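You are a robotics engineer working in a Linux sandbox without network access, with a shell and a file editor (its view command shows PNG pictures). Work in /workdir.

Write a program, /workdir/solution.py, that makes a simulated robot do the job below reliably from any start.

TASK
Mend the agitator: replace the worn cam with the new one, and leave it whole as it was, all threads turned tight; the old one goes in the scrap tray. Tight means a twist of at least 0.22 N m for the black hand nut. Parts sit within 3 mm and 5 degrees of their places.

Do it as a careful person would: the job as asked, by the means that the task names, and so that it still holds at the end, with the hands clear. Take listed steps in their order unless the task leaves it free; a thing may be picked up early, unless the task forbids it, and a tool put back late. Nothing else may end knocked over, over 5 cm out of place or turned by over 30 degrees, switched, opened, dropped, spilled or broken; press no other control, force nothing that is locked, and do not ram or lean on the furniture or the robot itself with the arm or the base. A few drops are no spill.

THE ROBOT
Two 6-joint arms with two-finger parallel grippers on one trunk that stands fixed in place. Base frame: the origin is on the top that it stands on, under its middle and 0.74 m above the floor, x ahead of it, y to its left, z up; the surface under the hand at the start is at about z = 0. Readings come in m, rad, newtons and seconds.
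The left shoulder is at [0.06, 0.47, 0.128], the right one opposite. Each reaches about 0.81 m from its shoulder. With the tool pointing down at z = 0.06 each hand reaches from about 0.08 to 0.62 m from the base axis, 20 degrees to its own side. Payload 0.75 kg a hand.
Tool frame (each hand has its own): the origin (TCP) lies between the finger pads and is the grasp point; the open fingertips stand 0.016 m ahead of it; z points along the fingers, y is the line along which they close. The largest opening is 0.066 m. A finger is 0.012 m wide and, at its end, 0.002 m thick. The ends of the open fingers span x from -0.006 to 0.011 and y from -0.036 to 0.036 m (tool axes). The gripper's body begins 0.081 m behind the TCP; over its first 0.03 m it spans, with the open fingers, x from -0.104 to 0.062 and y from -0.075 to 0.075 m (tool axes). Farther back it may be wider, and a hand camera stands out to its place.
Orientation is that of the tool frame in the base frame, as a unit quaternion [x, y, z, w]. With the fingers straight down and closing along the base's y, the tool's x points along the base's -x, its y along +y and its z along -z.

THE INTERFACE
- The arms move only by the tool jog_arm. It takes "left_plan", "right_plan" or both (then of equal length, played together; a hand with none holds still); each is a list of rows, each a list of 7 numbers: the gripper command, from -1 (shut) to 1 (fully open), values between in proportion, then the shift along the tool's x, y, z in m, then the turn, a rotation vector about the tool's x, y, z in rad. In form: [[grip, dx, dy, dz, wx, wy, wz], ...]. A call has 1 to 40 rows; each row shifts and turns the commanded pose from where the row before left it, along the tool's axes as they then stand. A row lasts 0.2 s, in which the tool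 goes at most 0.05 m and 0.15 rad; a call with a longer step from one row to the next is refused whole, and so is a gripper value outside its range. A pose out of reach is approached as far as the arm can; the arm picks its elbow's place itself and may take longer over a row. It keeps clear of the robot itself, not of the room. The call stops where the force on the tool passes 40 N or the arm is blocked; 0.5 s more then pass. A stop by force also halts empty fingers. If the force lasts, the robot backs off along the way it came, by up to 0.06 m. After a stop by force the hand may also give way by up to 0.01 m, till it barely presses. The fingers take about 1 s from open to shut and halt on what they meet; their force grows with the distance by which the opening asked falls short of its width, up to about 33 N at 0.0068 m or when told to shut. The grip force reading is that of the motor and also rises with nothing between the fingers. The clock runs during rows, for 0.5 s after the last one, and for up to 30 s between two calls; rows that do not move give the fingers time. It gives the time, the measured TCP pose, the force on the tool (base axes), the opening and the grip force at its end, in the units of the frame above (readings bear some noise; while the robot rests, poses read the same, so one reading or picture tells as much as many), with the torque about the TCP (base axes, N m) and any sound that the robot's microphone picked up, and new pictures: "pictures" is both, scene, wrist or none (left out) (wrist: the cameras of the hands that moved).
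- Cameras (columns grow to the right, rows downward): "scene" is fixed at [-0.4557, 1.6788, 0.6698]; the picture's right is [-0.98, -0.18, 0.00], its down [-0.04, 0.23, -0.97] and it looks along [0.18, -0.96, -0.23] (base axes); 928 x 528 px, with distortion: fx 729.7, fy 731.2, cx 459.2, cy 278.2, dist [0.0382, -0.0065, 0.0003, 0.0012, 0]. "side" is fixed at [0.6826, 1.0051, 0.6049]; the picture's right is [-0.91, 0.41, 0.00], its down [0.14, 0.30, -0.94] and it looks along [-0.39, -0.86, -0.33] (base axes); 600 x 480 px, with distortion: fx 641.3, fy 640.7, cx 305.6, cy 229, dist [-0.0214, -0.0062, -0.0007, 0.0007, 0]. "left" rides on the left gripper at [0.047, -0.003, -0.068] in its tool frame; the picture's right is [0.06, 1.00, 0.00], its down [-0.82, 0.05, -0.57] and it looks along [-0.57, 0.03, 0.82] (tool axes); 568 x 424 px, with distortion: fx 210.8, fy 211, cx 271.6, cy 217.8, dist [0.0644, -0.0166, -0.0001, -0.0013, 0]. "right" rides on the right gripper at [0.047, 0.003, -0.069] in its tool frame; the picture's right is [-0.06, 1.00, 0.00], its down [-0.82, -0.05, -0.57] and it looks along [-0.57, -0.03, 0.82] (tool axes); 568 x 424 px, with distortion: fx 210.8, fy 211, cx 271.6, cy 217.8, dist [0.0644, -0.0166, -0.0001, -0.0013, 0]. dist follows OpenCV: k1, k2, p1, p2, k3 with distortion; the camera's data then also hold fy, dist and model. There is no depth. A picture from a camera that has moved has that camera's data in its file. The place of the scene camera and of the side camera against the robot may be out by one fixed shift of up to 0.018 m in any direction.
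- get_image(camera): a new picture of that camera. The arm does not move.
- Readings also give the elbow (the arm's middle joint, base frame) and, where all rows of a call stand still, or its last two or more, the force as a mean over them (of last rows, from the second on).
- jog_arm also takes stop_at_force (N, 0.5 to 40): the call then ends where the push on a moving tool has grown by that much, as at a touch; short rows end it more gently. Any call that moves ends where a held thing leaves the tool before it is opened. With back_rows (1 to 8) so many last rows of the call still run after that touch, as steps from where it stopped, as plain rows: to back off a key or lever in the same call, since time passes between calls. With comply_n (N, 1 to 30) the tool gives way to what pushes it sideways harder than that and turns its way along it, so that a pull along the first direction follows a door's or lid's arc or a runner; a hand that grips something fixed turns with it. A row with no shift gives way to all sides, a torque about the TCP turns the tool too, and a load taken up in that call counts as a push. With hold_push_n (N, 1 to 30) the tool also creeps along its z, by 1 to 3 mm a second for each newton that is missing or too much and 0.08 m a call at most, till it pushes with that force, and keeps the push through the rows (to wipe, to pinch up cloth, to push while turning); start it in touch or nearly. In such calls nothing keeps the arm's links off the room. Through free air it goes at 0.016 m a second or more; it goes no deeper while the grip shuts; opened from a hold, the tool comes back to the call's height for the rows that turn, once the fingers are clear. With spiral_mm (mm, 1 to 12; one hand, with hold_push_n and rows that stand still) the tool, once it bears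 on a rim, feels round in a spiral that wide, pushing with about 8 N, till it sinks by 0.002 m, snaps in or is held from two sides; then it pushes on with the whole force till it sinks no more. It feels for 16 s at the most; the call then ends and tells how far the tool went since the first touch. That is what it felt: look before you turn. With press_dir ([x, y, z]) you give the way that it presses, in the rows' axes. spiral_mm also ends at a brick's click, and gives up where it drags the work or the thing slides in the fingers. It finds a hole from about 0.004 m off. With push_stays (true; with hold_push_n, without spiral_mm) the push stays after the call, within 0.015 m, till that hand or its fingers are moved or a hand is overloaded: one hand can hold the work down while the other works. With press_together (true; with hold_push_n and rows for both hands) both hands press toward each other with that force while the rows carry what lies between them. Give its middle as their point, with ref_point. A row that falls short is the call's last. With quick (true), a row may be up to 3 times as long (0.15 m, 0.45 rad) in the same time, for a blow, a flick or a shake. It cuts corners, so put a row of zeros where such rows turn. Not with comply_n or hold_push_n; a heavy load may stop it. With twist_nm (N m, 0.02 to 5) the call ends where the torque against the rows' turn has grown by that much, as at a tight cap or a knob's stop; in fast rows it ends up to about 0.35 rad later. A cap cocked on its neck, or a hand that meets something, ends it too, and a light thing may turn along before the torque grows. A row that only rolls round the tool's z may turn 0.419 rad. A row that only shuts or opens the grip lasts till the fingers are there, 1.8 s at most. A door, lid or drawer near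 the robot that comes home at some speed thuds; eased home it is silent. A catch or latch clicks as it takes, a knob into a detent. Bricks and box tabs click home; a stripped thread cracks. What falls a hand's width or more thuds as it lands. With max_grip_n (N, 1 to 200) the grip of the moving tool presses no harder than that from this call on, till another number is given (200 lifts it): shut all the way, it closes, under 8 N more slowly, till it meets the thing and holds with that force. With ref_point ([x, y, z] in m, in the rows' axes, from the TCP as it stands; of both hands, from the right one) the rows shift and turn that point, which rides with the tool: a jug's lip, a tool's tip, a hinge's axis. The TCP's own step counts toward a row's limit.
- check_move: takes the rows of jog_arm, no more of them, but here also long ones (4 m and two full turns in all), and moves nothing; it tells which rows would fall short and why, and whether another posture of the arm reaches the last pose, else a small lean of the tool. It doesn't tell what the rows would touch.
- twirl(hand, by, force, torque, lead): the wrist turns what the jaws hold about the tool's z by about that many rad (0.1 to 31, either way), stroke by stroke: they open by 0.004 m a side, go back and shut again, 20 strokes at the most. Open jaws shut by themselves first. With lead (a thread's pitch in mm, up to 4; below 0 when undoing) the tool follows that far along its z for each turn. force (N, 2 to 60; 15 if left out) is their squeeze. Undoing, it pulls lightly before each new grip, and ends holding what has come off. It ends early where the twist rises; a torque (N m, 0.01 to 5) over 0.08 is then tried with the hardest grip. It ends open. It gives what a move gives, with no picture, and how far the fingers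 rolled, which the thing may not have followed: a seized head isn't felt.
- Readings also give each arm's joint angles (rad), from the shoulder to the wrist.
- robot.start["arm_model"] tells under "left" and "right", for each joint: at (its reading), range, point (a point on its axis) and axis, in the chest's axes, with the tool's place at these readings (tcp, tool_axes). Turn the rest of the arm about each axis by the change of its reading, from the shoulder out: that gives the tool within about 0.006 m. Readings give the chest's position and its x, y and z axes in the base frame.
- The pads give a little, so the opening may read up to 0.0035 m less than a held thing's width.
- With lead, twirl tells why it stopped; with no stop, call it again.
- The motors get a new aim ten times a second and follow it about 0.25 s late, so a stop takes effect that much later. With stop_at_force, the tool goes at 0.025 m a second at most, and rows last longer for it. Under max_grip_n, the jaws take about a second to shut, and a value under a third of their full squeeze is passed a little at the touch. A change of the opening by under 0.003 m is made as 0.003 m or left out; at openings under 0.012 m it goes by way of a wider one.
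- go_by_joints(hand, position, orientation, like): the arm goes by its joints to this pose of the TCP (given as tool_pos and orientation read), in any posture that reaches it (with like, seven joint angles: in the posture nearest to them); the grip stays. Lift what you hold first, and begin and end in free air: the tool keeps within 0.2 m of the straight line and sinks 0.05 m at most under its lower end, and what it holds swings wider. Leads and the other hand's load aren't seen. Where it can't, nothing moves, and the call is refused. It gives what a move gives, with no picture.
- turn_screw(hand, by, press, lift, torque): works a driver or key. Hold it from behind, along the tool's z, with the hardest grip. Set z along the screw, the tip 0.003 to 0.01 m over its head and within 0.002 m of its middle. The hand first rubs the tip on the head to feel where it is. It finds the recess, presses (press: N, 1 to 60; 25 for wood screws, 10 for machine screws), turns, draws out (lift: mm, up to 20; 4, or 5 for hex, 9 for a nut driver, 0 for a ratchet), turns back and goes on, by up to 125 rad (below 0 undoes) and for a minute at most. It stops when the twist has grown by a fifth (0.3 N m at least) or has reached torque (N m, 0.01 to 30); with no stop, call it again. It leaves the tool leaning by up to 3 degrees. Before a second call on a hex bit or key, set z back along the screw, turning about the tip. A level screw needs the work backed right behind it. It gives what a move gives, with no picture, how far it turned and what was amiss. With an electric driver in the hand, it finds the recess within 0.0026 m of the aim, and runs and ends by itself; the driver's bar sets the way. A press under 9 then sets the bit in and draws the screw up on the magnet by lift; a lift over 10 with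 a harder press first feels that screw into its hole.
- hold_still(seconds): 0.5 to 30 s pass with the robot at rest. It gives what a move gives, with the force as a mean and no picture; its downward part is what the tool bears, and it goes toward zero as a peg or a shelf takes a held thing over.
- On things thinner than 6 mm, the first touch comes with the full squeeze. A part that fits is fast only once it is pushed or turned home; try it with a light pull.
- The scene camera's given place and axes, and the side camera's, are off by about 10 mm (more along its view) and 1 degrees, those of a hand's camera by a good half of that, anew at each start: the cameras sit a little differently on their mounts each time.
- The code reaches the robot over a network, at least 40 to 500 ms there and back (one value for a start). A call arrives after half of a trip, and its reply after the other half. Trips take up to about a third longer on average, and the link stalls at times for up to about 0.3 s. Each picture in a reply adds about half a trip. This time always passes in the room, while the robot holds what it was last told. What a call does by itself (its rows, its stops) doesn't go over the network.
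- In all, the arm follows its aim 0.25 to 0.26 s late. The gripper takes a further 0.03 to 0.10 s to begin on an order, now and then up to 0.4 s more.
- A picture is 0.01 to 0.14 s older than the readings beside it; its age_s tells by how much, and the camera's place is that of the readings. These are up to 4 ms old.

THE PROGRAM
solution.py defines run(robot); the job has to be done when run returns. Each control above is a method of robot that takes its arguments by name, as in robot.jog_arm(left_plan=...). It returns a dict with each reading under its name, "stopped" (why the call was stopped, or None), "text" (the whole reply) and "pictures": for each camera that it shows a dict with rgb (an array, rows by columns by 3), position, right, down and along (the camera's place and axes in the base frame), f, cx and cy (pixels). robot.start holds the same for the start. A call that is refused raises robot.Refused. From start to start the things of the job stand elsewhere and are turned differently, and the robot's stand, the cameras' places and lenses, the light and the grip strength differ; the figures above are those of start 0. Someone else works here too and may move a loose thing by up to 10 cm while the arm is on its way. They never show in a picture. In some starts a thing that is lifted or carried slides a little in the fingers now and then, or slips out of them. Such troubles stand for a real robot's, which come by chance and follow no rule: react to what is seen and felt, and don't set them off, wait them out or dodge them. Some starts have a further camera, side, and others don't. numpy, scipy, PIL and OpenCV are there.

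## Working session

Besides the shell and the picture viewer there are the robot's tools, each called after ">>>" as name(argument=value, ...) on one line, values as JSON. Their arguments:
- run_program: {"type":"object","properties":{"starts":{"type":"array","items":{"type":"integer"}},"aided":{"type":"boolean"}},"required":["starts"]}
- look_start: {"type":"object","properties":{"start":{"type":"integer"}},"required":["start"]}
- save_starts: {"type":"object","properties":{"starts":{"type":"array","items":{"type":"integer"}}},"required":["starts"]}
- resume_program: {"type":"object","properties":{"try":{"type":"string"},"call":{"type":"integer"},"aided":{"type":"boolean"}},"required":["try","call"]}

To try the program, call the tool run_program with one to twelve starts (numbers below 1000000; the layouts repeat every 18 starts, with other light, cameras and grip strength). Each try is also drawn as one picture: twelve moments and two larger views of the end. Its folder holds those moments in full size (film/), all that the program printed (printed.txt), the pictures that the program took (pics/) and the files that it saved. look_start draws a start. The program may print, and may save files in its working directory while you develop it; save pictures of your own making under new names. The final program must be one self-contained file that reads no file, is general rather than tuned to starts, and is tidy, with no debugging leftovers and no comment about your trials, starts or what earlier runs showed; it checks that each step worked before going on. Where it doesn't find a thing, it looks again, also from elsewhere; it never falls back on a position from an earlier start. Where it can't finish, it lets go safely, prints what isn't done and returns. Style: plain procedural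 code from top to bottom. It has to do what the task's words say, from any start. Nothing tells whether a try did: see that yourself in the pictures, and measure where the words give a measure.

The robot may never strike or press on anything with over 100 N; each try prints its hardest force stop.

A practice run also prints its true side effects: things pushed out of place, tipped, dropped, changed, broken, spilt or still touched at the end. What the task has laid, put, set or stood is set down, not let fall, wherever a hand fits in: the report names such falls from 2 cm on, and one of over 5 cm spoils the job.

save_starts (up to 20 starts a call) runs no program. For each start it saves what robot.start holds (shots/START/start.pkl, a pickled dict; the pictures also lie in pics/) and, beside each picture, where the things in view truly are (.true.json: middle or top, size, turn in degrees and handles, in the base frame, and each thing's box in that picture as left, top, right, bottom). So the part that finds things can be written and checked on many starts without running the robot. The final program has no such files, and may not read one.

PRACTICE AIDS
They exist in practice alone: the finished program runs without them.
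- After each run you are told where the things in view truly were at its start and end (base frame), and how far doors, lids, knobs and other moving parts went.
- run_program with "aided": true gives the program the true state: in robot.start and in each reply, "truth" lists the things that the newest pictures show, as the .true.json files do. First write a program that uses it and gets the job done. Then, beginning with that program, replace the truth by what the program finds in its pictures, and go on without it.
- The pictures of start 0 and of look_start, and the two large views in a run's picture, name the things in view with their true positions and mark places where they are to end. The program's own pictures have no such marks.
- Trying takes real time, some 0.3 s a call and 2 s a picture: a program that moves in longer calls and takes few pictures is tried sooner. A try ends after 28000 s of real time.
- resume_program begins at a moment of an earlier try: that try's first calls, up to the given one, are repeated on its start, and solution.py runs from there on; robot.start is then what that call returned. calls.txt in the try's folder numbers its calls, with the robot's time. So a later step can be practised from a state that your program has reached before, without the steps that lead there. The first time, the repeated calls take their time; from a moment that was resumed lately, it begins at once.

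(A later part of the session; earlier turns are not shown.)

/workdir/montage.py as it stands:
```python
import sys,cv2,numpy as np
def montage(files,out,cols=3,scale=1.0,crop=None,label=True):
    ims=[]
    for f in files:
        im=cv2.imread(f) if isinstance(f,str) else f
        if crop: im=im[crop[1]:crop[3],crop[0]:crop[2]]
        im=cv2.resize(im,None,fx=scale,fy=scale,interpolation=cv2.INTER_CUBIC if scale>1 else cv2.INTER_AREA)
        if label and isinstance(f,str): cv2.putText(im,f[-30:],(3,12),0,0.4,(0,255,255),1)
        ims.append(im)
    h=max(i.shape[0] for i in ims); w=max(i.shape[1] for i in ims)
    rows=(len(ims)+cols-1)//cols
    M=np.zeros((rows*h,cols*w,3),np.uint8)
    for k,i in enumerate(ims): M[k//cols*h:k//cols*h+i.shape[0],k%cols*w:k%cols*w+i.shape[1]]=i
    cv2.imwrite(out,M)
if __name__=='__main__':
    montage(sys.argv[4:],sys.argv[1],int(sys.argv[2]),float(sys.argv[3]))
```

View /workdir/v/a.png

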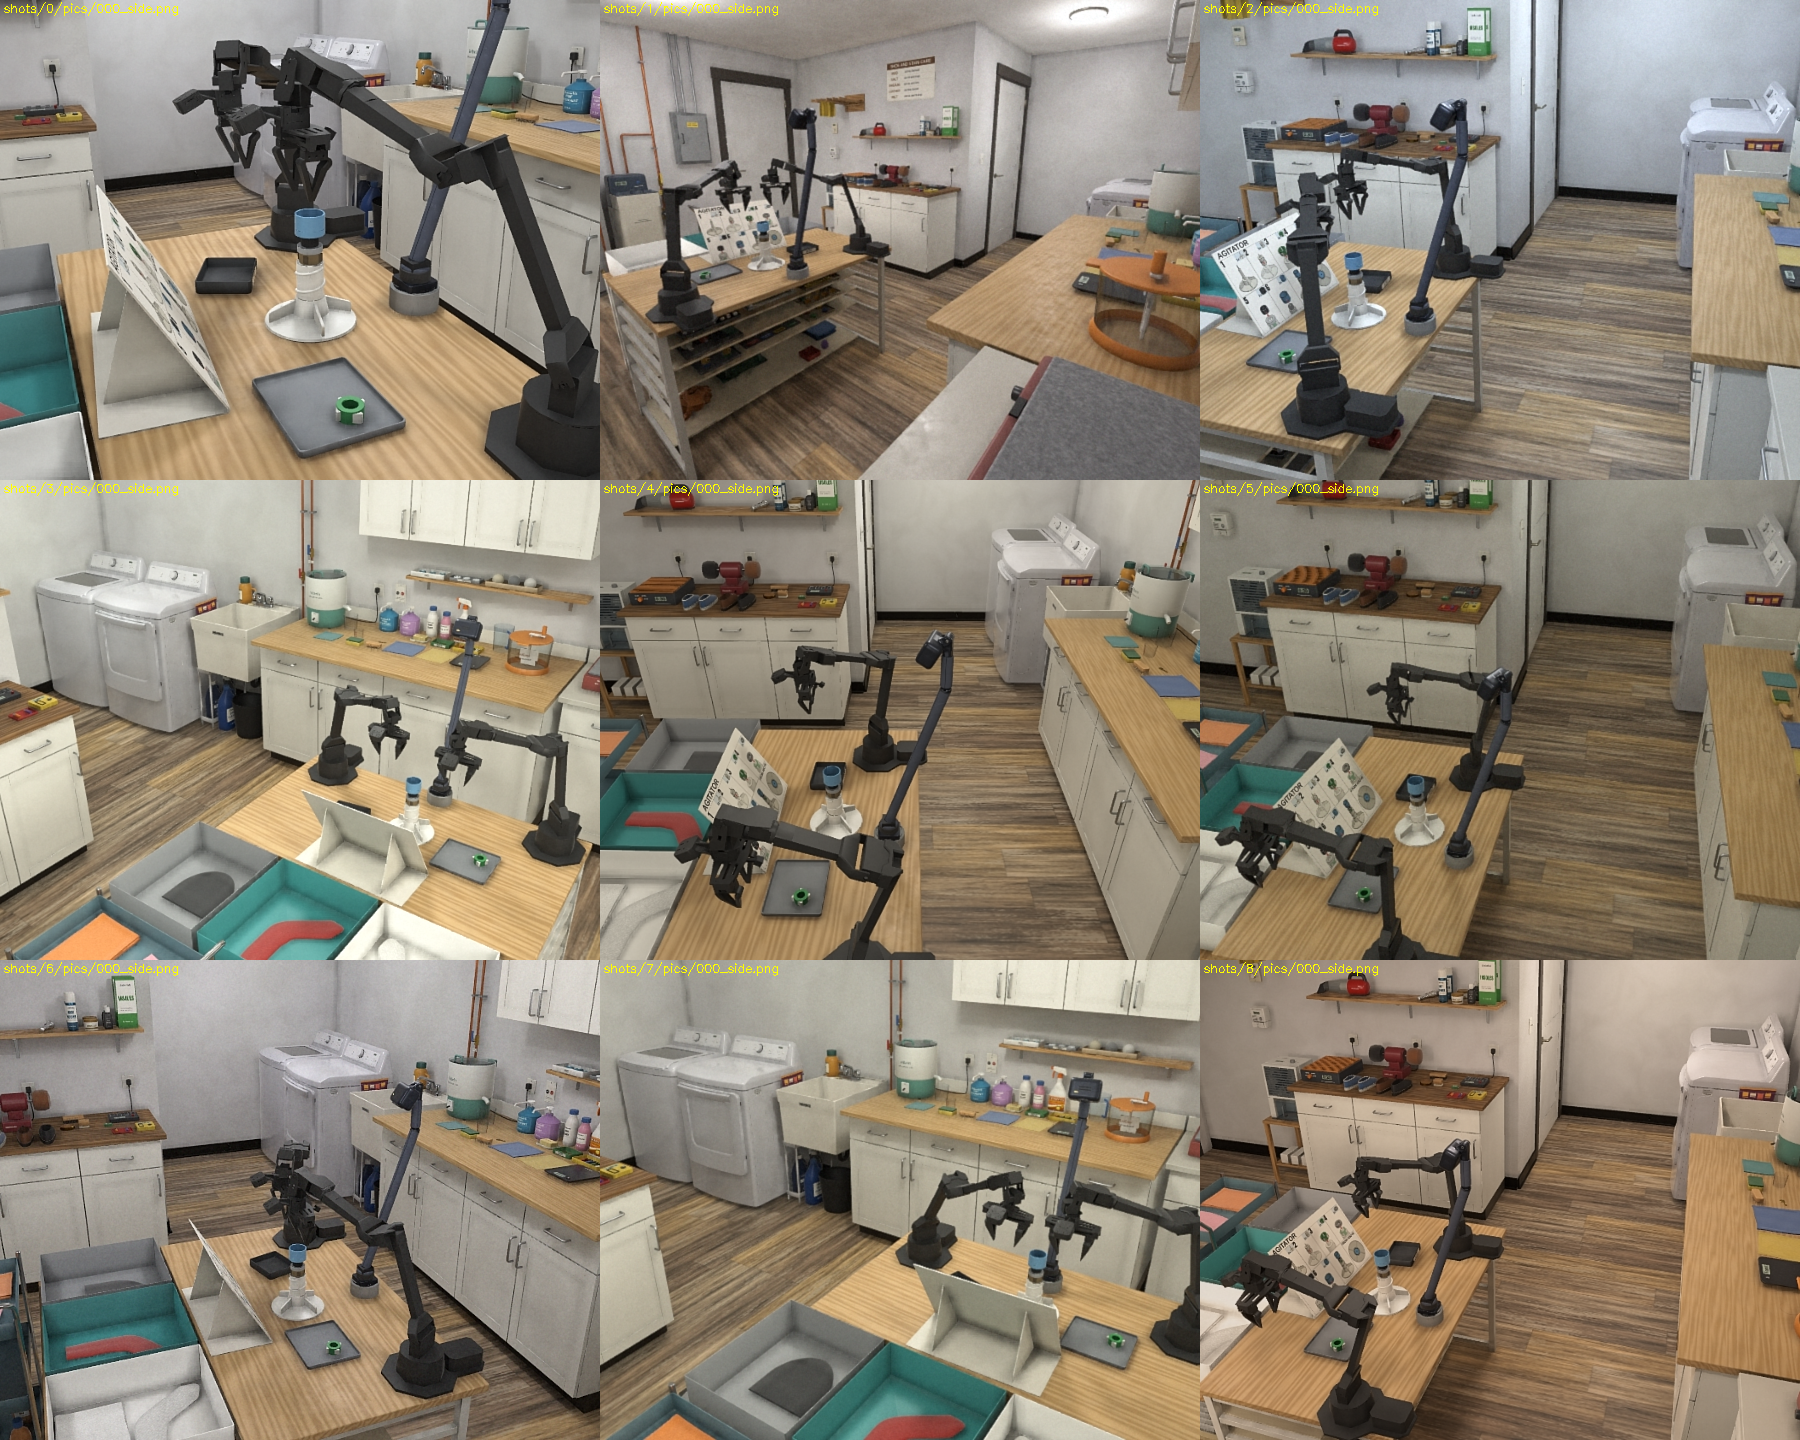

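View /workdir/v/b.png

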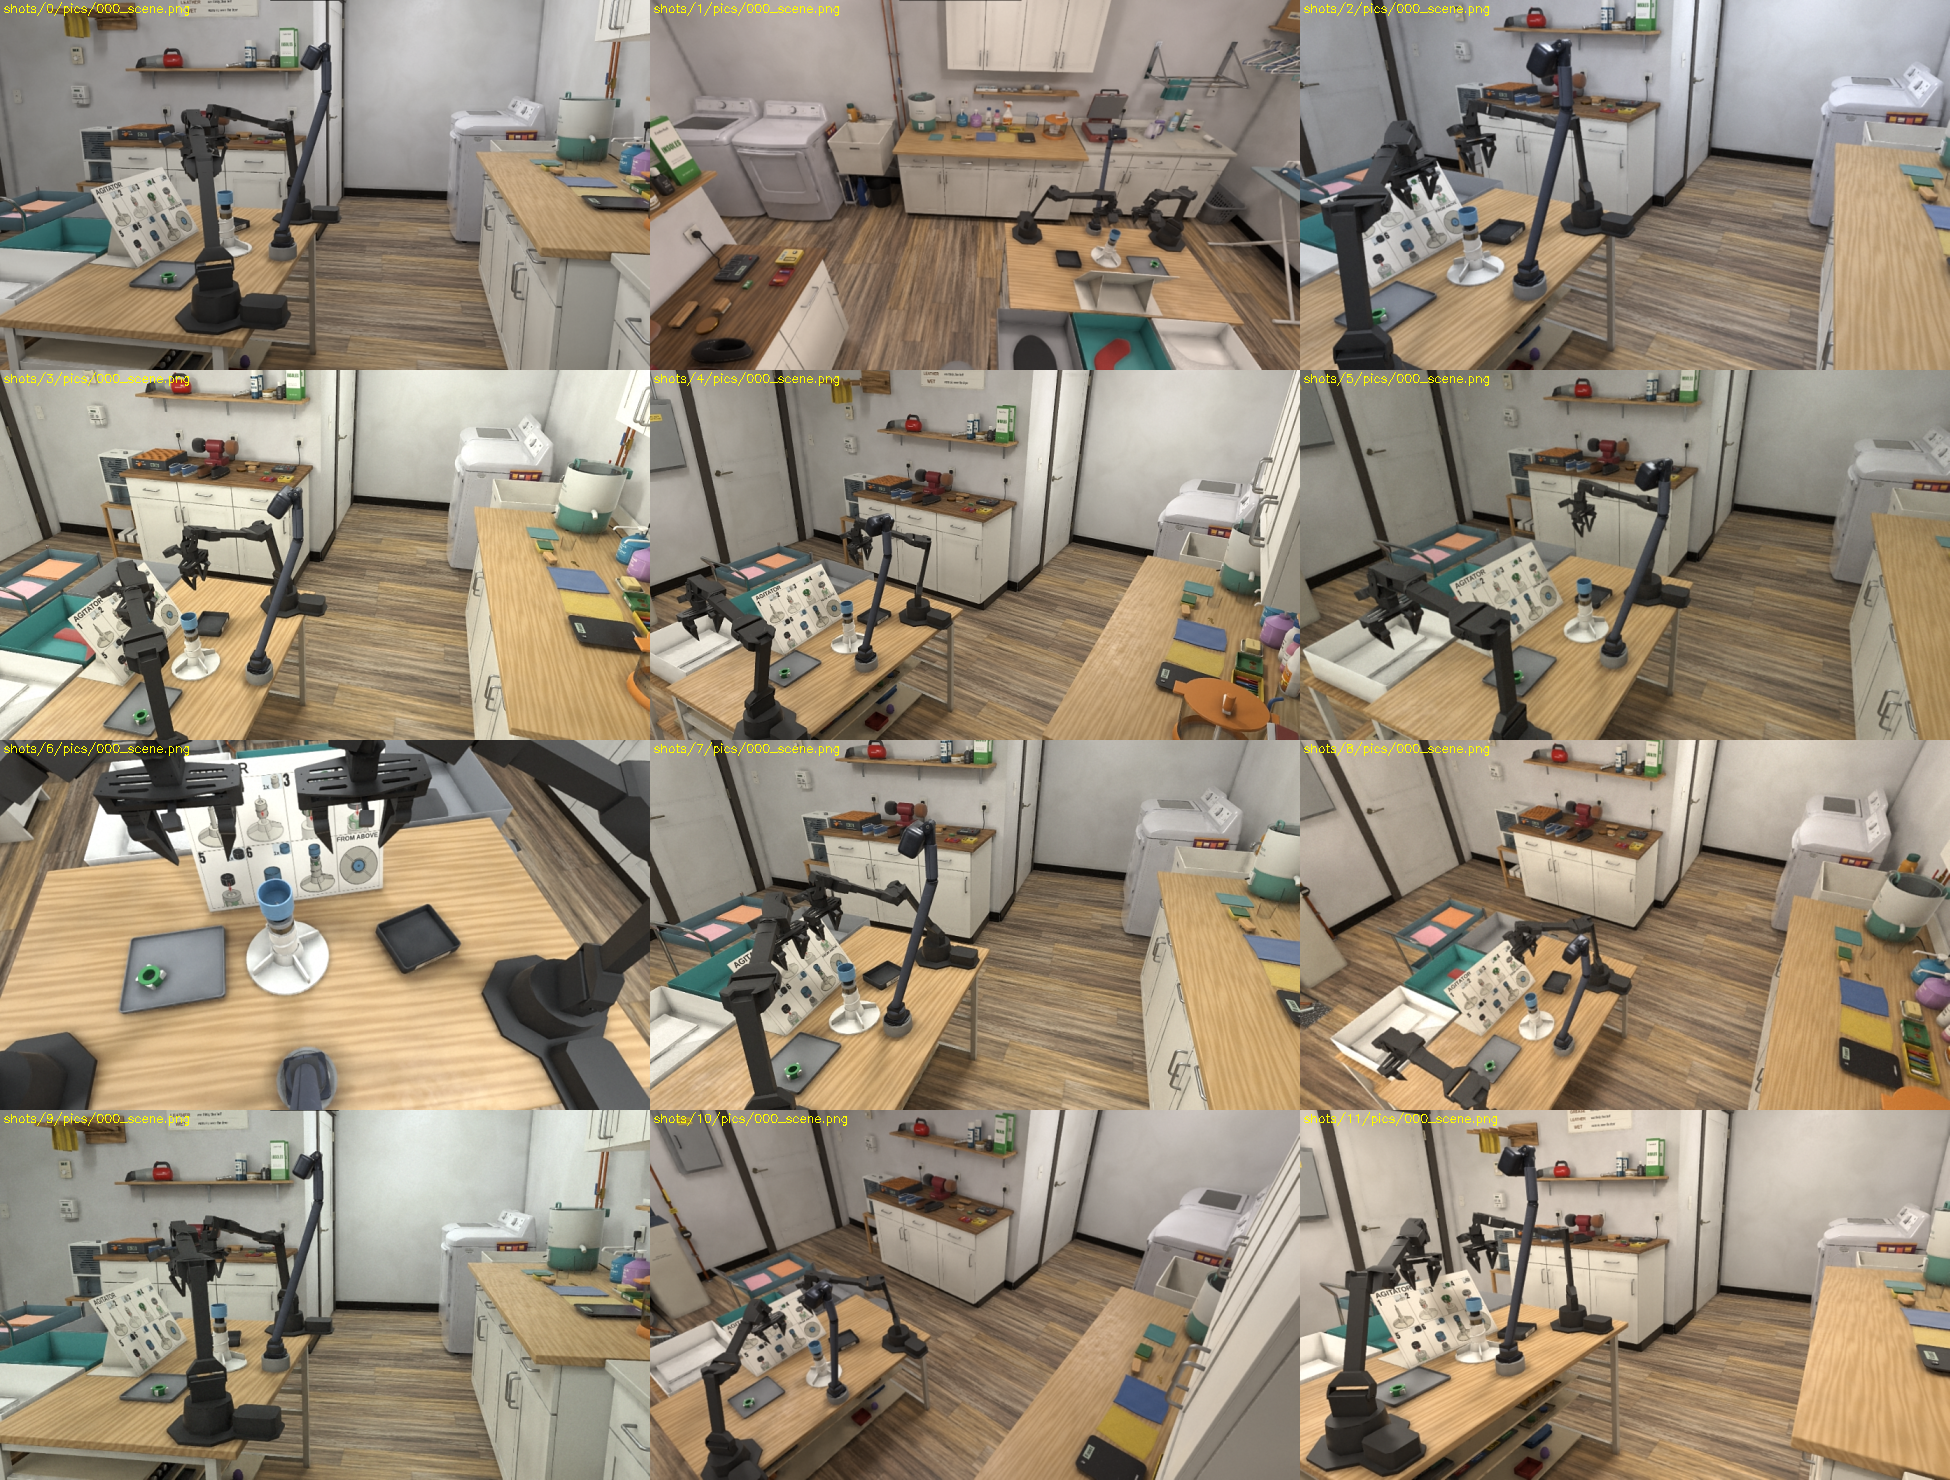

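View /workdir/v/c.png

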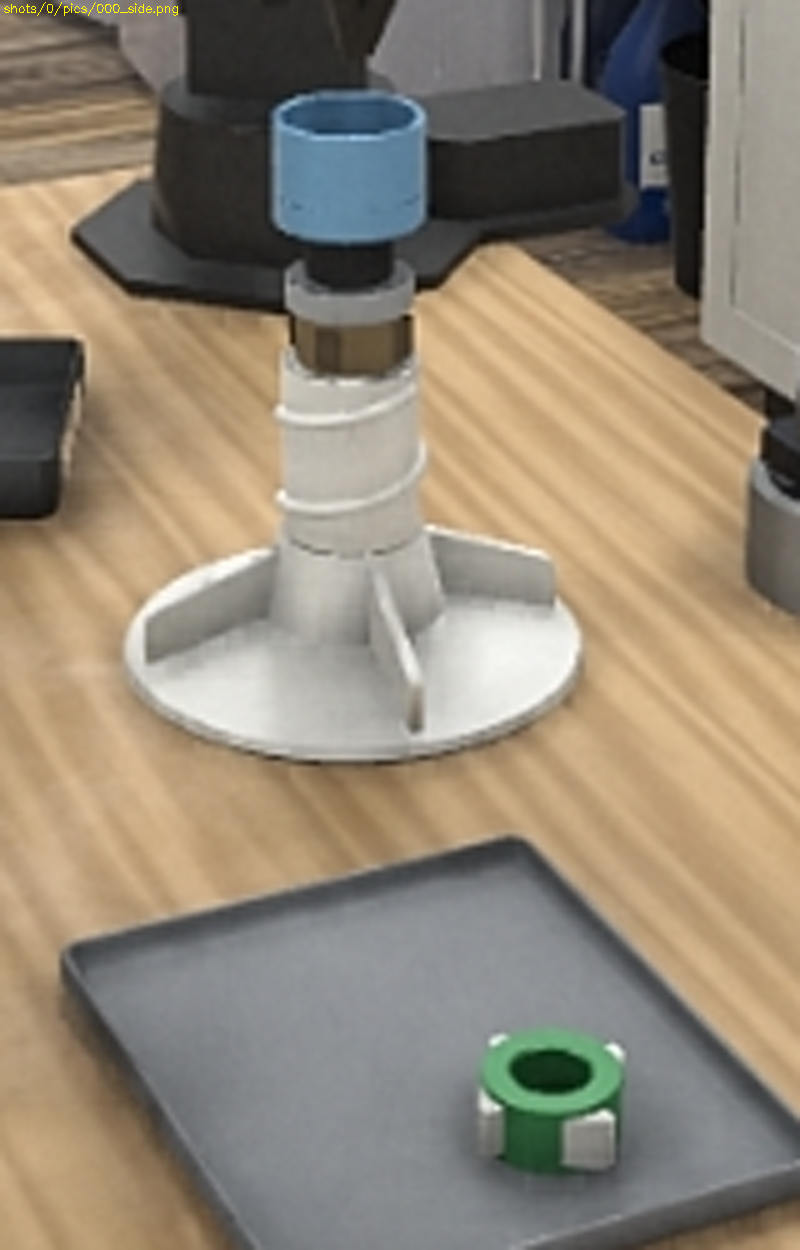

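```bash
cd /workdir; python3 -c "
from montage import *
montage([f'shots/{i}/pics/000_{c}.png' for i in range(0,6) for c in ('right','left')],'v/a.png',4,0.85)
montage([f'shots/6/pics/000_scene.png'],'v/c.png',1,3,crop=(150,0,700,380))
"; python3 -c "
import pickle
for i in range(18):
    s=pickle.load(open(f'/workdir/shots/{i}/start.pkl','rb'))
    print(i,[(c,p['rgb'].shape[:2],p['f'],p['cx'],p['cy'],p['model'],list(p['dist'].round(3))[:2]) for c,p in s['pictures'].items() if c in('left','right')][0], s['pictures']['scene']['position'], s['left_orientation'], s['right_orientation'])
"
```

```text
0 ('right', (424, 568), 210.8, 271.6, 217.8, 'radial', [np.float64(0.064), np.float64(-0.017)]) [-0.4557  1.6788  0.6698] [0.003, 1.0, 0.01, -0.006] [-0.002, 1.0, -0.009, -0.007]
1 ('right', (424, 568), 210.8, 271.6, 217.8, 'radial', [np.float64(0.064), np.float64(-0.017)]) [ 1.6174 -0.8021  1.4621] [0.002, 1.0, 0.009, -0.006] [-0.004, 1.0, -0.01, -0.005]
2 ('right', (424, 568), 210.8, 271.6, 217.8, 'radial', [np.float64(0.064), np.float64(-0.017)]) [-0.7167  0.8893  0.8059] [0.002, 1.0, 0.01, -0.005] [-0.002, 1.0, -0.009, -0.005]
3 ('right', (424, 568), 210.8, 271.6, 217.8, 'radial', [np.float64(0.064), np.float64(-0.017)]) [-0.5171  1.1577  1.1475] [0.002, 1.0, 0.008, -0.007] [-0.004, 1.0, -0.01, -0.006]
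4 ('right', (424, 568), 210.8, 271.6, 217.8, 'radial', [np.float64(0.064), np.float64(-0.017)]) [-1.2134  1.219   1.2479] [0.001, 1.0, 0.001, -0.009] [0.0, 1.0, -0.005, -0.008]
5 ('right', (424, 568), 210.8, 271.6, 217.8, 'radial', [np.float64(0.064), np.float64(-0.017)]) [-0.5085  1.002   0.9715] [0.003, 1.0, 0.001, -0.011] [0.0, 1.0, -0.004, -0.008]
6 ('right', (424, 568), 210.8, 271.6, 217.8, 'radial', [np.float64(0.064), np.float64(-0.017)]) [-0.0766 -0.0147  0.6242] [0.003, 1.0, 0.01, -0.006] [-0.004, 1.0, -0.009, -0.006]
7 ('right', (424, 568), 210.8, 271.6, 217.8, 'radial', [np.float64(0.064), np.float64(-0.017)]) [-0.5815  0.8525  0.9497] [0.003, 1.0, 0.01, -0.005] [-0.004, 1.0, -0.011, -0.006]
8 ('right', (424, 568), 210.8, 271.6, 217.8, 'radial', [np.float64(0.064), np.float64(-0.017)]) [-0.6589  0.7679  1.5145] [0.003, 1.0, 0.001, -0.009] [-0.003, 1.0, -0.008, -0.008]
9 ('right', (424, 568), 210.8, 271.6, 217.8, 'radial', [np.float64(0.064), np.float64(-0.017)]) [-0.4557  1.6852  0.6498] [0.003, 1.0, 0.009, -0.005] [-0.003, 1.0, -0.008, -0.006]
10 ('right', (424, 568), 210.8, 271.6, 217.8, 'radial', [np.float64(0.064), np.float64(-0.017)]) [-1.2167  0.5515  1.4658] [0.003, 1.0, 0.009, -0.005] [-0.002, 1.0, -0.008, -0.007]
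11 ('right', (424, 568), 210.8, 271.6, 217.8, 'radial', [np.float64(0.064), np.float64(-0.017)]) [-0.9441  0.9158  0.6453] [0.004, 1.0, 0.01, -0.006] [-0.001, 1.0, -0.008, -0.007]
12 ('right', (424, 568), 210.8, 271.6, 217.8, 'radial', [np.float64(0.064), np.float64(-0.017)]) [-0.9204  0.8799  0.8133] [0.003, 1.0, 0.01, -0.006] [-0.004, 1.0, -0.01, -0.005]
13 ('right', (424, 568), 210.8, 271.6, 217.8, 'radial', [np.float64(0.064), np.float64(-0.017)]) [-0.7313  0.6719  1.4827] [0.001, 1.0, 0.008, -0.006] [-0.003, 1.0, -0.011, -0.005]
14 ('right', (424, 568), 210.8, 271.6, 217.8, 'radial', [np.float64(0.064), np.float64(-0.017)]) [-0.7092  0.6187  1.4839] [0.003, 1.0, 0.009, -0.005] [-0.003, 1.0, -0.01, -0.006]
15 ('right', (424, 568), 210.8, 271.6, 217.8, 'radial', [np.float64(0.064), np.float64(-0.017)]) [-1.1921  0.5014  1.5564] [0.003, 1.0, 0.01, -0.006] [-0.002, 1.0, -0.008, -0.007]
16 ('right', (424, 568), 210.8, 271.6, 217.8, 'radial', [np.float64(0.064), np.float64(-0.017)]) [-1.3337  0.8538  0.6443] [0.003, 1.0, 0.01, -0.006] [-0.003, 1.0, -0.01, -0.006]
17 ('right', (424, 568), 210.8, 271.6, 217.8, 'radial', [np.float64(0.064), np.float64(-0.017)]) [-0.947   0.8413  0.9177] [0.002, 1.0, 0.01, -0.006] [-0.004, 1.0, -0.01, -0.006]
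```

View /workdir/v/a.png

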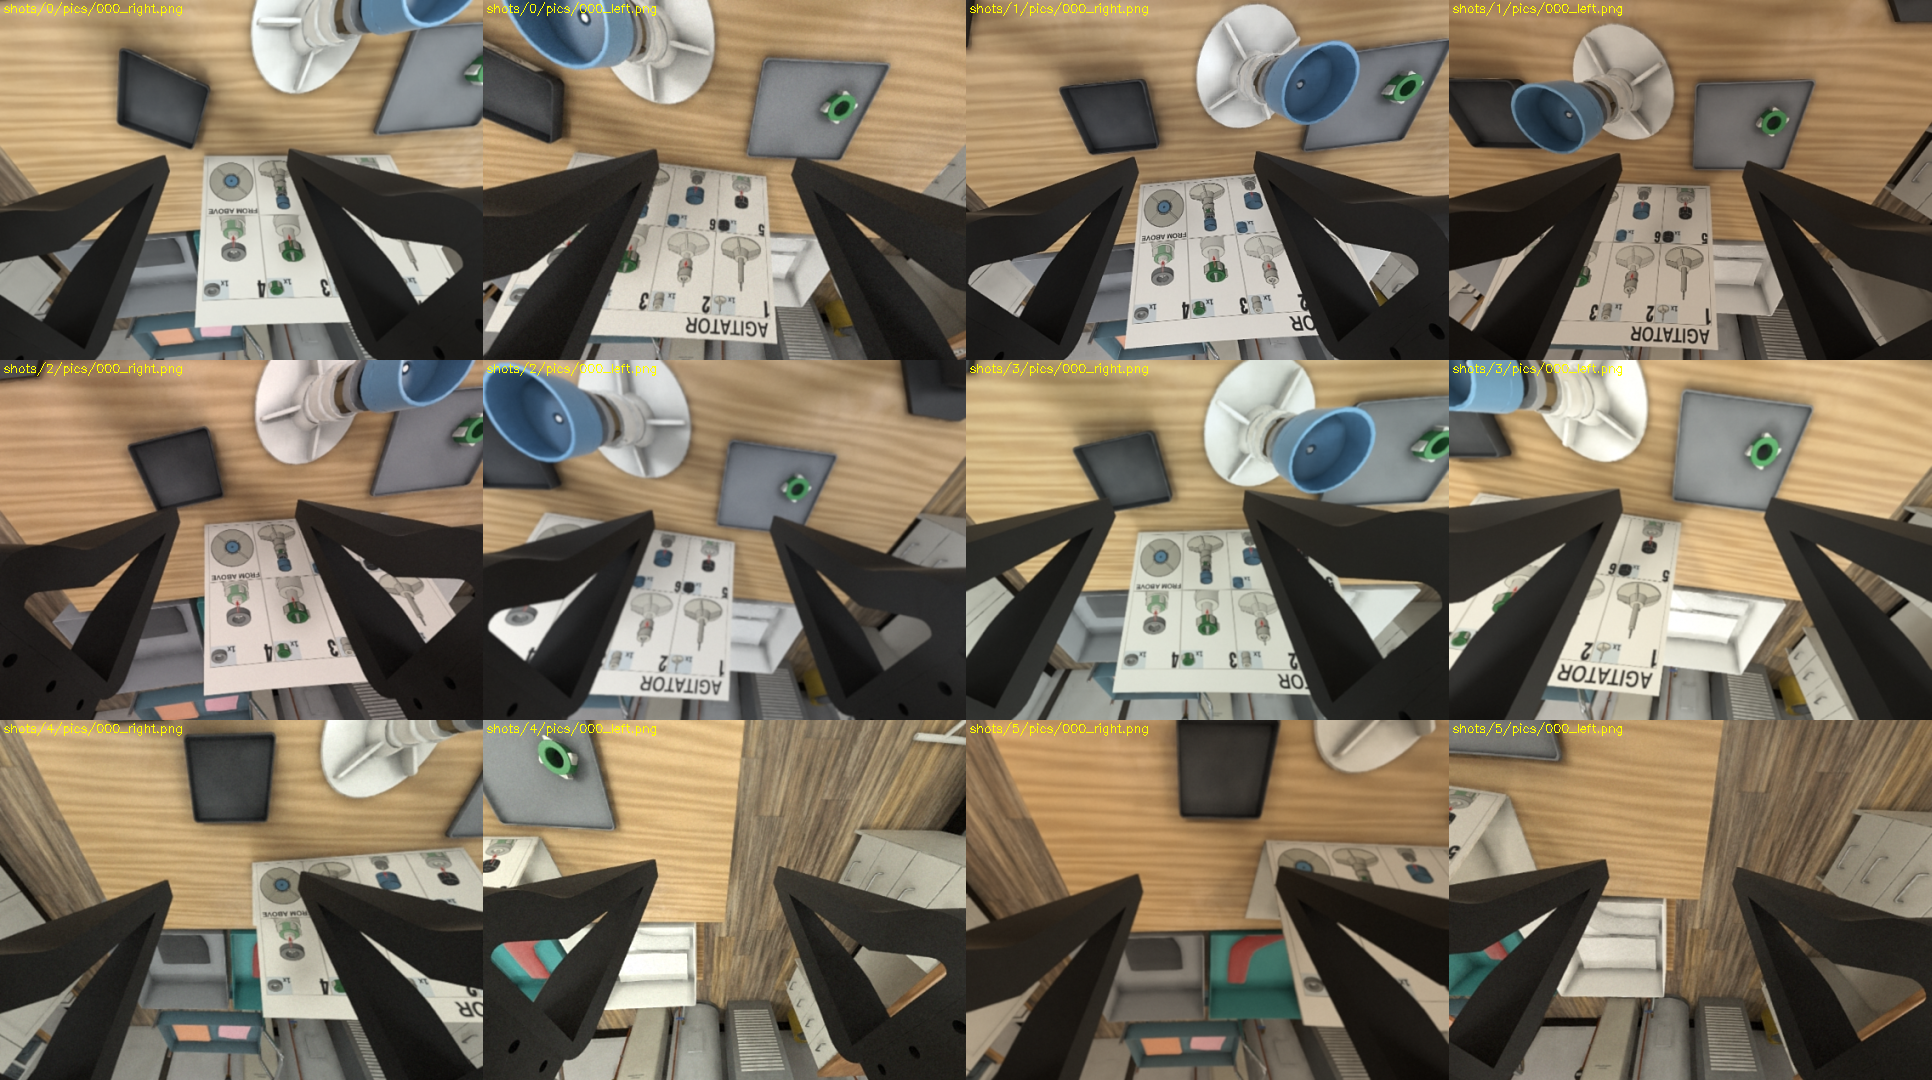

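View /workdir/v/c.png

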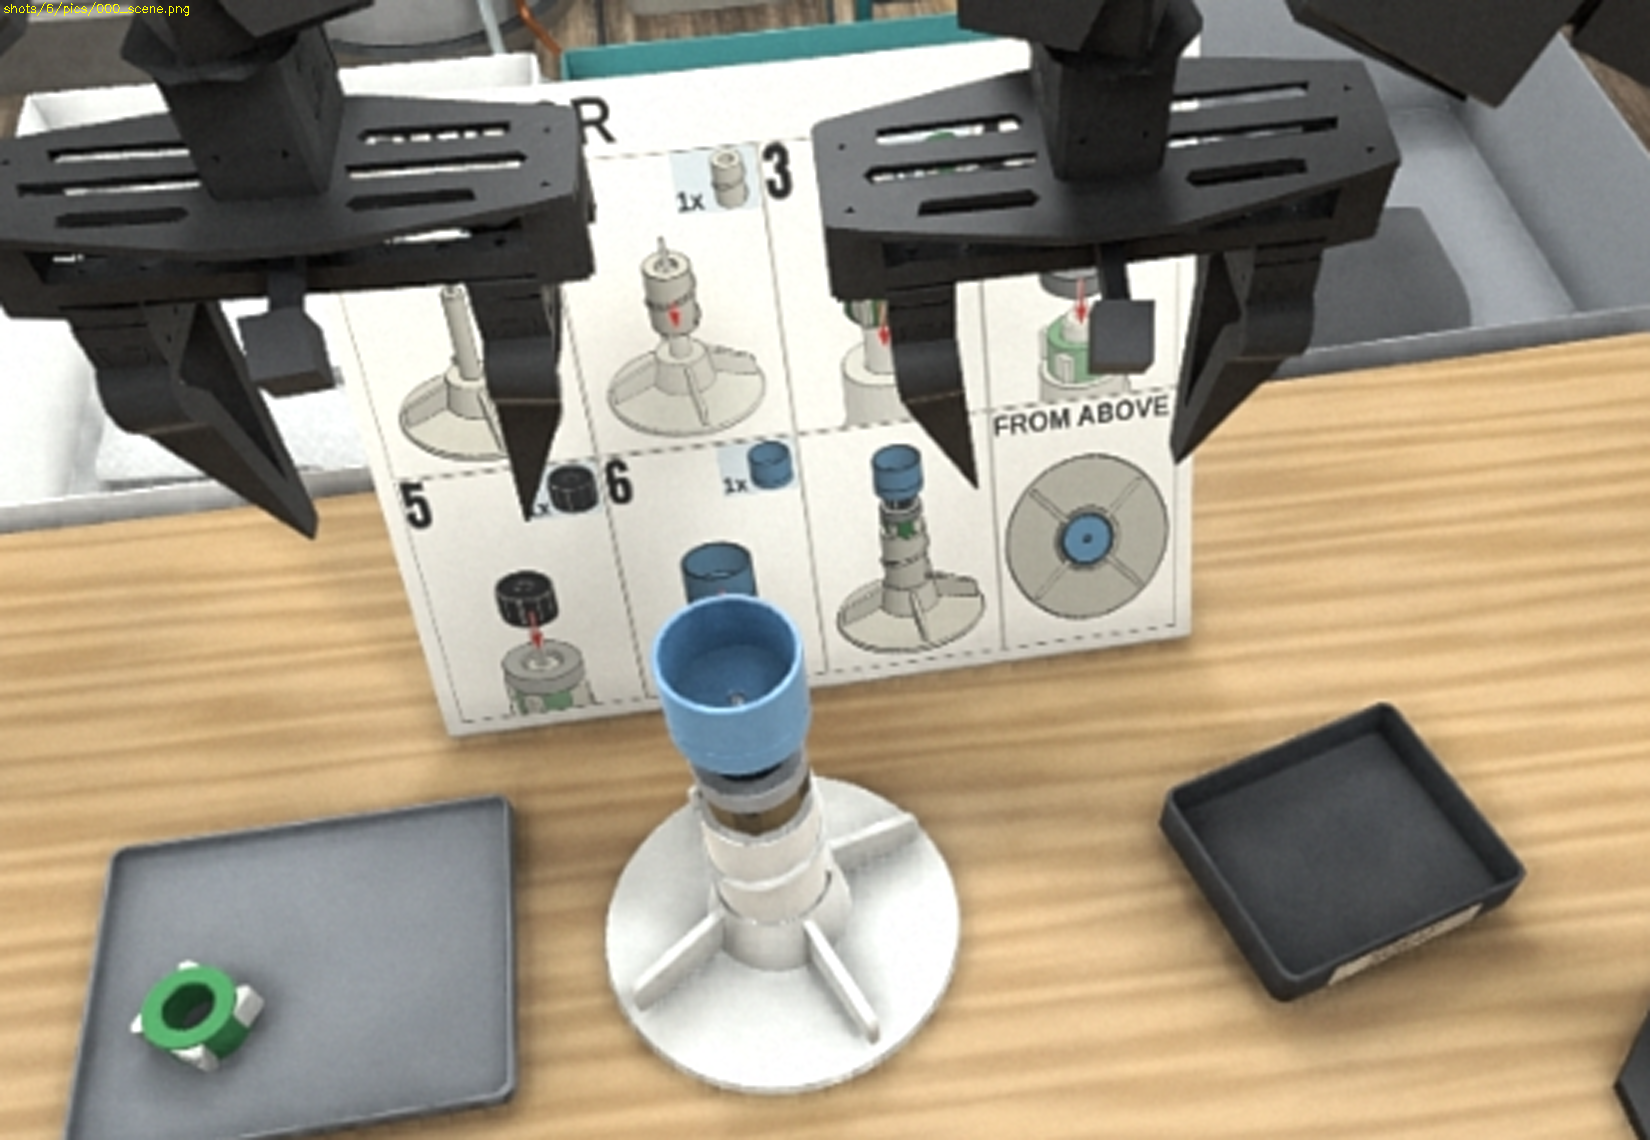

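```bash
cd /workdir; cat > xlib.py <<'E'
import numpy as np, cv2, pickle, time
from scipy.spatial.transform import Rotation as Rot
DOWN=np.diag([-1.,1.,-1.])
S={}
def rz(a): return Rot.from_rotvec([0,0,a]).as_matrix()
def rv(v): return Rot.from_rotvec(v).as_matrix()
def logr(R): return Rot.from_matrix(R).as_rotvec()
def begin(robot):
    S['robot']=robot; S['r']=robot.start; S['grip']={'left':1.,'right':1.}; S['log']=[]
    if 'truth' in robot.start: S['truth']=robot.start['truth']
def pose(h,r=None):
    r=r or S['r']
    return np.array(r[h+'_tool_pos']),Rot.from_quat(r[h+'_orientation']).as_matrix()
def show(h,tag=''):
    r=S['r'];p,R=pose(h)
    print(f"{tag:12s} t={r['clock']:.1f} {h} p={np.round(p*1000,1)} z={np.round(np.degrees(R[:2,2]),1)} yaw={np.degrees(np.arctan2(-R[1,0],-R[0,0])):.1f} F={r[h+'_force']} T={r[h+'_torque']} w={r[h+'_grip_width']} gf={r[h+'_grasp_force']} st={r['stopped']}")
def call(name,**k):
    r=getattr(S['robot'],name)(**k)
    if 'left_tool_pos' in r: S['r']=r
    if r.get('truth'): S['truth']=r['truth']
    return r
def rows_to(h,p1,R1,step=0.03,astep=0.14,n=1):
    p,R=pose(h); d=np.asarray(p1)-p; w=logr(R.T@R1)
    n=int(max(n,np.ceil(np.linalg.norm(d)/step),np.ceil(np.linalg.norm(w)/astep)))
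    rows=[]
    for i in range(n):
        Ri=R@rv(w*i/n)
        rows.append([S['grip'][h],*(Ri.T@d/n).tolist(),*(w/n).tolist()])
    return rows
def move(h,p1,R1,step=0.03,n=1,**k):
    rows=rows_to(h,p1,R1,step,n=n)
    for i in range(0,len(rows),40): r=call('jog_arm',**{h+'_plan':rows[i:i+40]},**k)
    return r
def grip(h,g,**k):
    S['grip'][h]=g
    return call('jog_arm',**{h+'_plan':[[g,0,0,0,0,0,0]]},**k)
def snap(cam,name):
    r=call('get_image',camera=cam)
    pickle.dump({'pic':r['pictures'][cam],'r':{k:v for k,v in S['r'].items() if k!='pictures'},'truth':r.get('truth')},open(name+'.pkl','wb'))
    cv2.imwrite(name+'.png',r['pictures'][cam]['rgb'][:,:,::-1])
    return r
def truth(name):
    T=S['truth']
    if isinstance(T,dict): T=T['things']
    for t in T:
        if t['name']==name and 'centre' in t: return t
def ptruth(*names):
    for n in names:
        t=truth(n)
        print('   truth',n,t and (t['centre'],t['yaw'],t['tilt']))
def look_R(cam_dir,yaw_up=None):
    pass
E
cat > e1.py <<'E'
def run(robot):
    begin(robot)
    import os; print(os.getcwd(), os.listdir('.'), os.path.exists('/workdir/xlib.py'))
    print(type(robot.start['truth']), str(robot.start['truth'])[:300])
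    A=np.array(truth('agitator base')['centre']); A[2]=0
    show('right','start')
    r=call('jog_arm',right_plan=[[1,0,0,0,0,0,0]]*2); show('right','zero'); print(r['text']); print(r.keys())
    r=call('jog_arm',right_plan=[[1,0,0,0,0,0,0]]*2); show('right','zero')
    move('left',[0.25,0.28,0.28],DOWN); show('left','away')
    for i in range(3):
        move('right',A+[0,0,0.30],DOWN); show('right','above')
    r=snap('right','a0'); print(r.keys(), r['text'])
    for d in [(1,0,0)]*5+[(-1,0,0)]*5+[(0,1,0)]*5+[(0,-1,0)]*5+[(0,0,1)]*5+[(0,0,-1)]*5:
        call('jog_arm',right_plan=[[1,*(np.array(d)*0.001).tolist(),0,0,0]]); show('right',str(d))
    for i in range(2):
        move('right',A+[0,0,0.25],DOWN); show('right','above')
    snap('right','a1')
    for i in range(2):
        move('left',[0.295,0.285,0.07],DOWN); show('left','cam')
    snap('left','a2')
    move('left',[0.25,0.25,0.2],DOWN)
    R=rz(-np.pi/2)@rv([0,-np.radians(50),0])@DOWN
    print(R)
    for i in range(2):
        move('left',A+[0,0.09,0.16],R); show('left','side')
    snap('left','a3')
    snap('side','a4')
E
cat xlib.py e1.py > solution.py
```

```text
(no output)
```

>>> run_program(starts=[0], aided=true)

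```text
start 0: the program ran to its end; ended at 43 s after 48 calls; force stops 0; side effects: none; picture: runs/002_start0/film.png
truly, at the start (base frame, m): agitator base middle [0.218, -0.028, 0.096], turned -53.0 degrees; agitator auger middle [0.218, -0.028, 0.09], turned -53.0 degrees; new cam middle [0.295, 0.285, 0.016], turned -90.0 degrees; thrust ring middle [0.218, -0.028, 0.153], turned -53.0 degrees; black hand nut middle [0.218, -0.028, 0.169], turned -53.0 degrees; blue softener cap middle [0.218, -0.028, 0.201], turned -53.0 degrees; worn cam middle [0.218, -0.028, 0.136], turned -53.0 degrees; scrap tray top [0.308, -0.278, 0.005], turned -115.0 degrees; scrap tray middle [0.308, -0.278, 0.015], turned -115.0 degrees; agitator leaflet middle [0.53, -0.021, 0.133], turned -95.0 degrees; spares tray middle [0.315, 0.24, 0.007], turned -90.0 degrees
truly, at the end (base frame, m): agitator base middle [0.218, -0.028, 0.096], turned -53.0 degrees; agitator auger middle [0.218, -0.028, 0.09], turned -53.0 degrees; new cam middle [0.295, 0.285, 0.016], turned -90.0 degrees; thrust ring middle [0.218, -0.028, 0.153], turned -53.0 degrees; black hand nut middle [0.218, -0.028, 0.169], turned -53.0 degrees; blue softener cap middle [0.218, -0.028, 0.201], turned -53.0 degrees; worn cam middle [0.218, -0.028, 0.136], turned -53.0 degrees; scrap tray top [0.308, -0.278, 0.005], turned -115.0 degrees; spares tray middle [0.315, 0.24, 0.007], turned -90.0 degrees; agitator leaflet middle [0.53, -0.021, 0.133], turned -95.0 degrees; scrap tray middle [0.308, -0.278, 0.015], turned -115.0 degrees
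, 6.4] T=[-0.03, 0.04, 0.01] w=0.066 gf=0.0 st=None
(0, -1, 0)   t=23.9 right p=[216.  -21.9 294.2] z=[-0.2 -0.3] yaw=0.1 F=[3.5, 9.6, 5.8] T=[-0.06, 0.03, 0.03] w=0.066 gf=0.0 st=None
(0, 0, 1)    t=24.7 right p=[215.7 -22.4 293.3] z=[-0.2 -0.2] yaw=0.1 F=[3.8, 10.5, 5.6] T=[-0.03, 0.04, -0.01] w=0.066 gf=0.1 st=None
(0, 0, 1)    t=25.5 right p=[215.6 -22.8 292.9] z=[-0.2 -0.2] yaw=0.1 F=[3.7, 10.2, 6.5] T=[-0.04, 0.07, 0.04] w=0.066 gf=0.0 st=None
(0, 0, 1)    t=26.3 right p=[215.8 -22.5 292.5] z=[-0.2 -0.2] yaw=0.1 F=[3.4, 10.3, 5.4] T=[-0.06, 0.05, 0.03] w=0.066 gf=0.0 st=None
(0, 0, 1)    t=27.1 right p=[215.5 -23.3 291.1] z=[-0.2 -0.2] yaw=-0.0 F=[3.4, 10.6, 5.0] T=[-0.05, 0.03, 0.01] w=0.066 gf=0.1 st=None
(0, 0, 1)    t=27.9 right p=[215.5 -23.3 291. ] z=[-0.2 -0.2] yaw=-0.0 F=[3.9, 10.1, 6.2] T=[-0.06, 0.04, 0.01] w=0.066 gf=0.0 st=None
(0, 0, -1)   t=28.6 right p=[215.4 -23.9 291.7] z=[-0.2 -0.2] yaw=-0.0 F=[3.1, 10.2, 5.2] T=[-0.03, 0.07, -0.06] w=0.066 gf=0.1 st=None
(0, 0, -1)   t=29.4 right p=[215.3 -24.3 291.8] z=[-0.3 -0.3] yaw=-0.0 F=[0.6, 1.4, -0.7] T=[0.08, 0.02, 0.02] w=0.066 gf=0.0 st=None
(0, 0, -1)   t=30.2 right p=[215.2 -25.3 292. ] z=[-0.3 -0.5] yaw=-0.0 F=[-1.3, -2.0, -4.5] T=[0.1, -0.01, -0.02] w=0.066 gf=0.1 st=None
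(0, 0, -1)   t=31.0 right p=[214.7 -25.5 293.1] z=[-0.3 -0.6] yaw=0.1 F=[-0.7, -2.9, -4.2] T=[0.07, 0.01, -0.04] w=0.066 gf=0.1 st=None
(0, 0, -1)   t=31.8 right p=[214.5 -26.6 297.8] z=[-0.2 -0.2] yaw=0.1 F=[-2.5, -5.4, -4.9] T=[0.07, 0.03, -0.01] w=0.066 gf=0.1 st=None
above        t=32.8 right p=[216.8 -22.8 247.2] z=[-0.3 -0.2] yaw=0.1 F=[3.0, 10.3, 4.1] T=[-0.05, 0.06, -0.03] w=0.066 gf=0.0 st=None
above        t=33.6 right p=[218.4 -28.1 250.1] z=[0.1 0.2] yaw=0.2 F=[3.4, 7.9, 4.4] T=[-0.08, 0.1, -0.01] w=0.066 gf=0.1 st=None
cam          t=35.9 left p=[292.4 285.5  71.7] z=[ 0.5 -0.7] yaw=0.3 F=[-0.3, -0.4, 2.0] T=[0.05, 0.04, 0.06] w=0.066 gf=0.1 st=None
cam          t=36.7 left p=[292.6 286.8  66.1] z=[-0.3  0.3] yaw=-0.1 F=[-3.3, 1.3, 0.5] T=[-0.05, -0.05, 0.08] w=0.066 gf=0.1 st=None
[[-1.42727521e-16  1.00000000e+00  1.70096036e-16]
 [ 6.42787610e-01  2.22044605e-16 -7.66044443e-01]
 [-7.66044443e-01  0.00000000e+00 -6.42787610e-01]]
side         t=41.6 left p=[218.1  64.4 167.5] z=[  0.5 -44. ] yaw=-91.1 F=[-2.0, 2.5, 0.4] T=[0.04, -0.03, 0.05] w=0.066 gf=0.1 st=None
side         t=42.4 left p=[218.4  60.3 161. ] z=[ -0.3 -44. ] yaw=-89.8 F=[-1.4, 3.4, -0.6] T=[0.01, -0.03, 0.01] w=0.066 gf=0.0 st=None
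```

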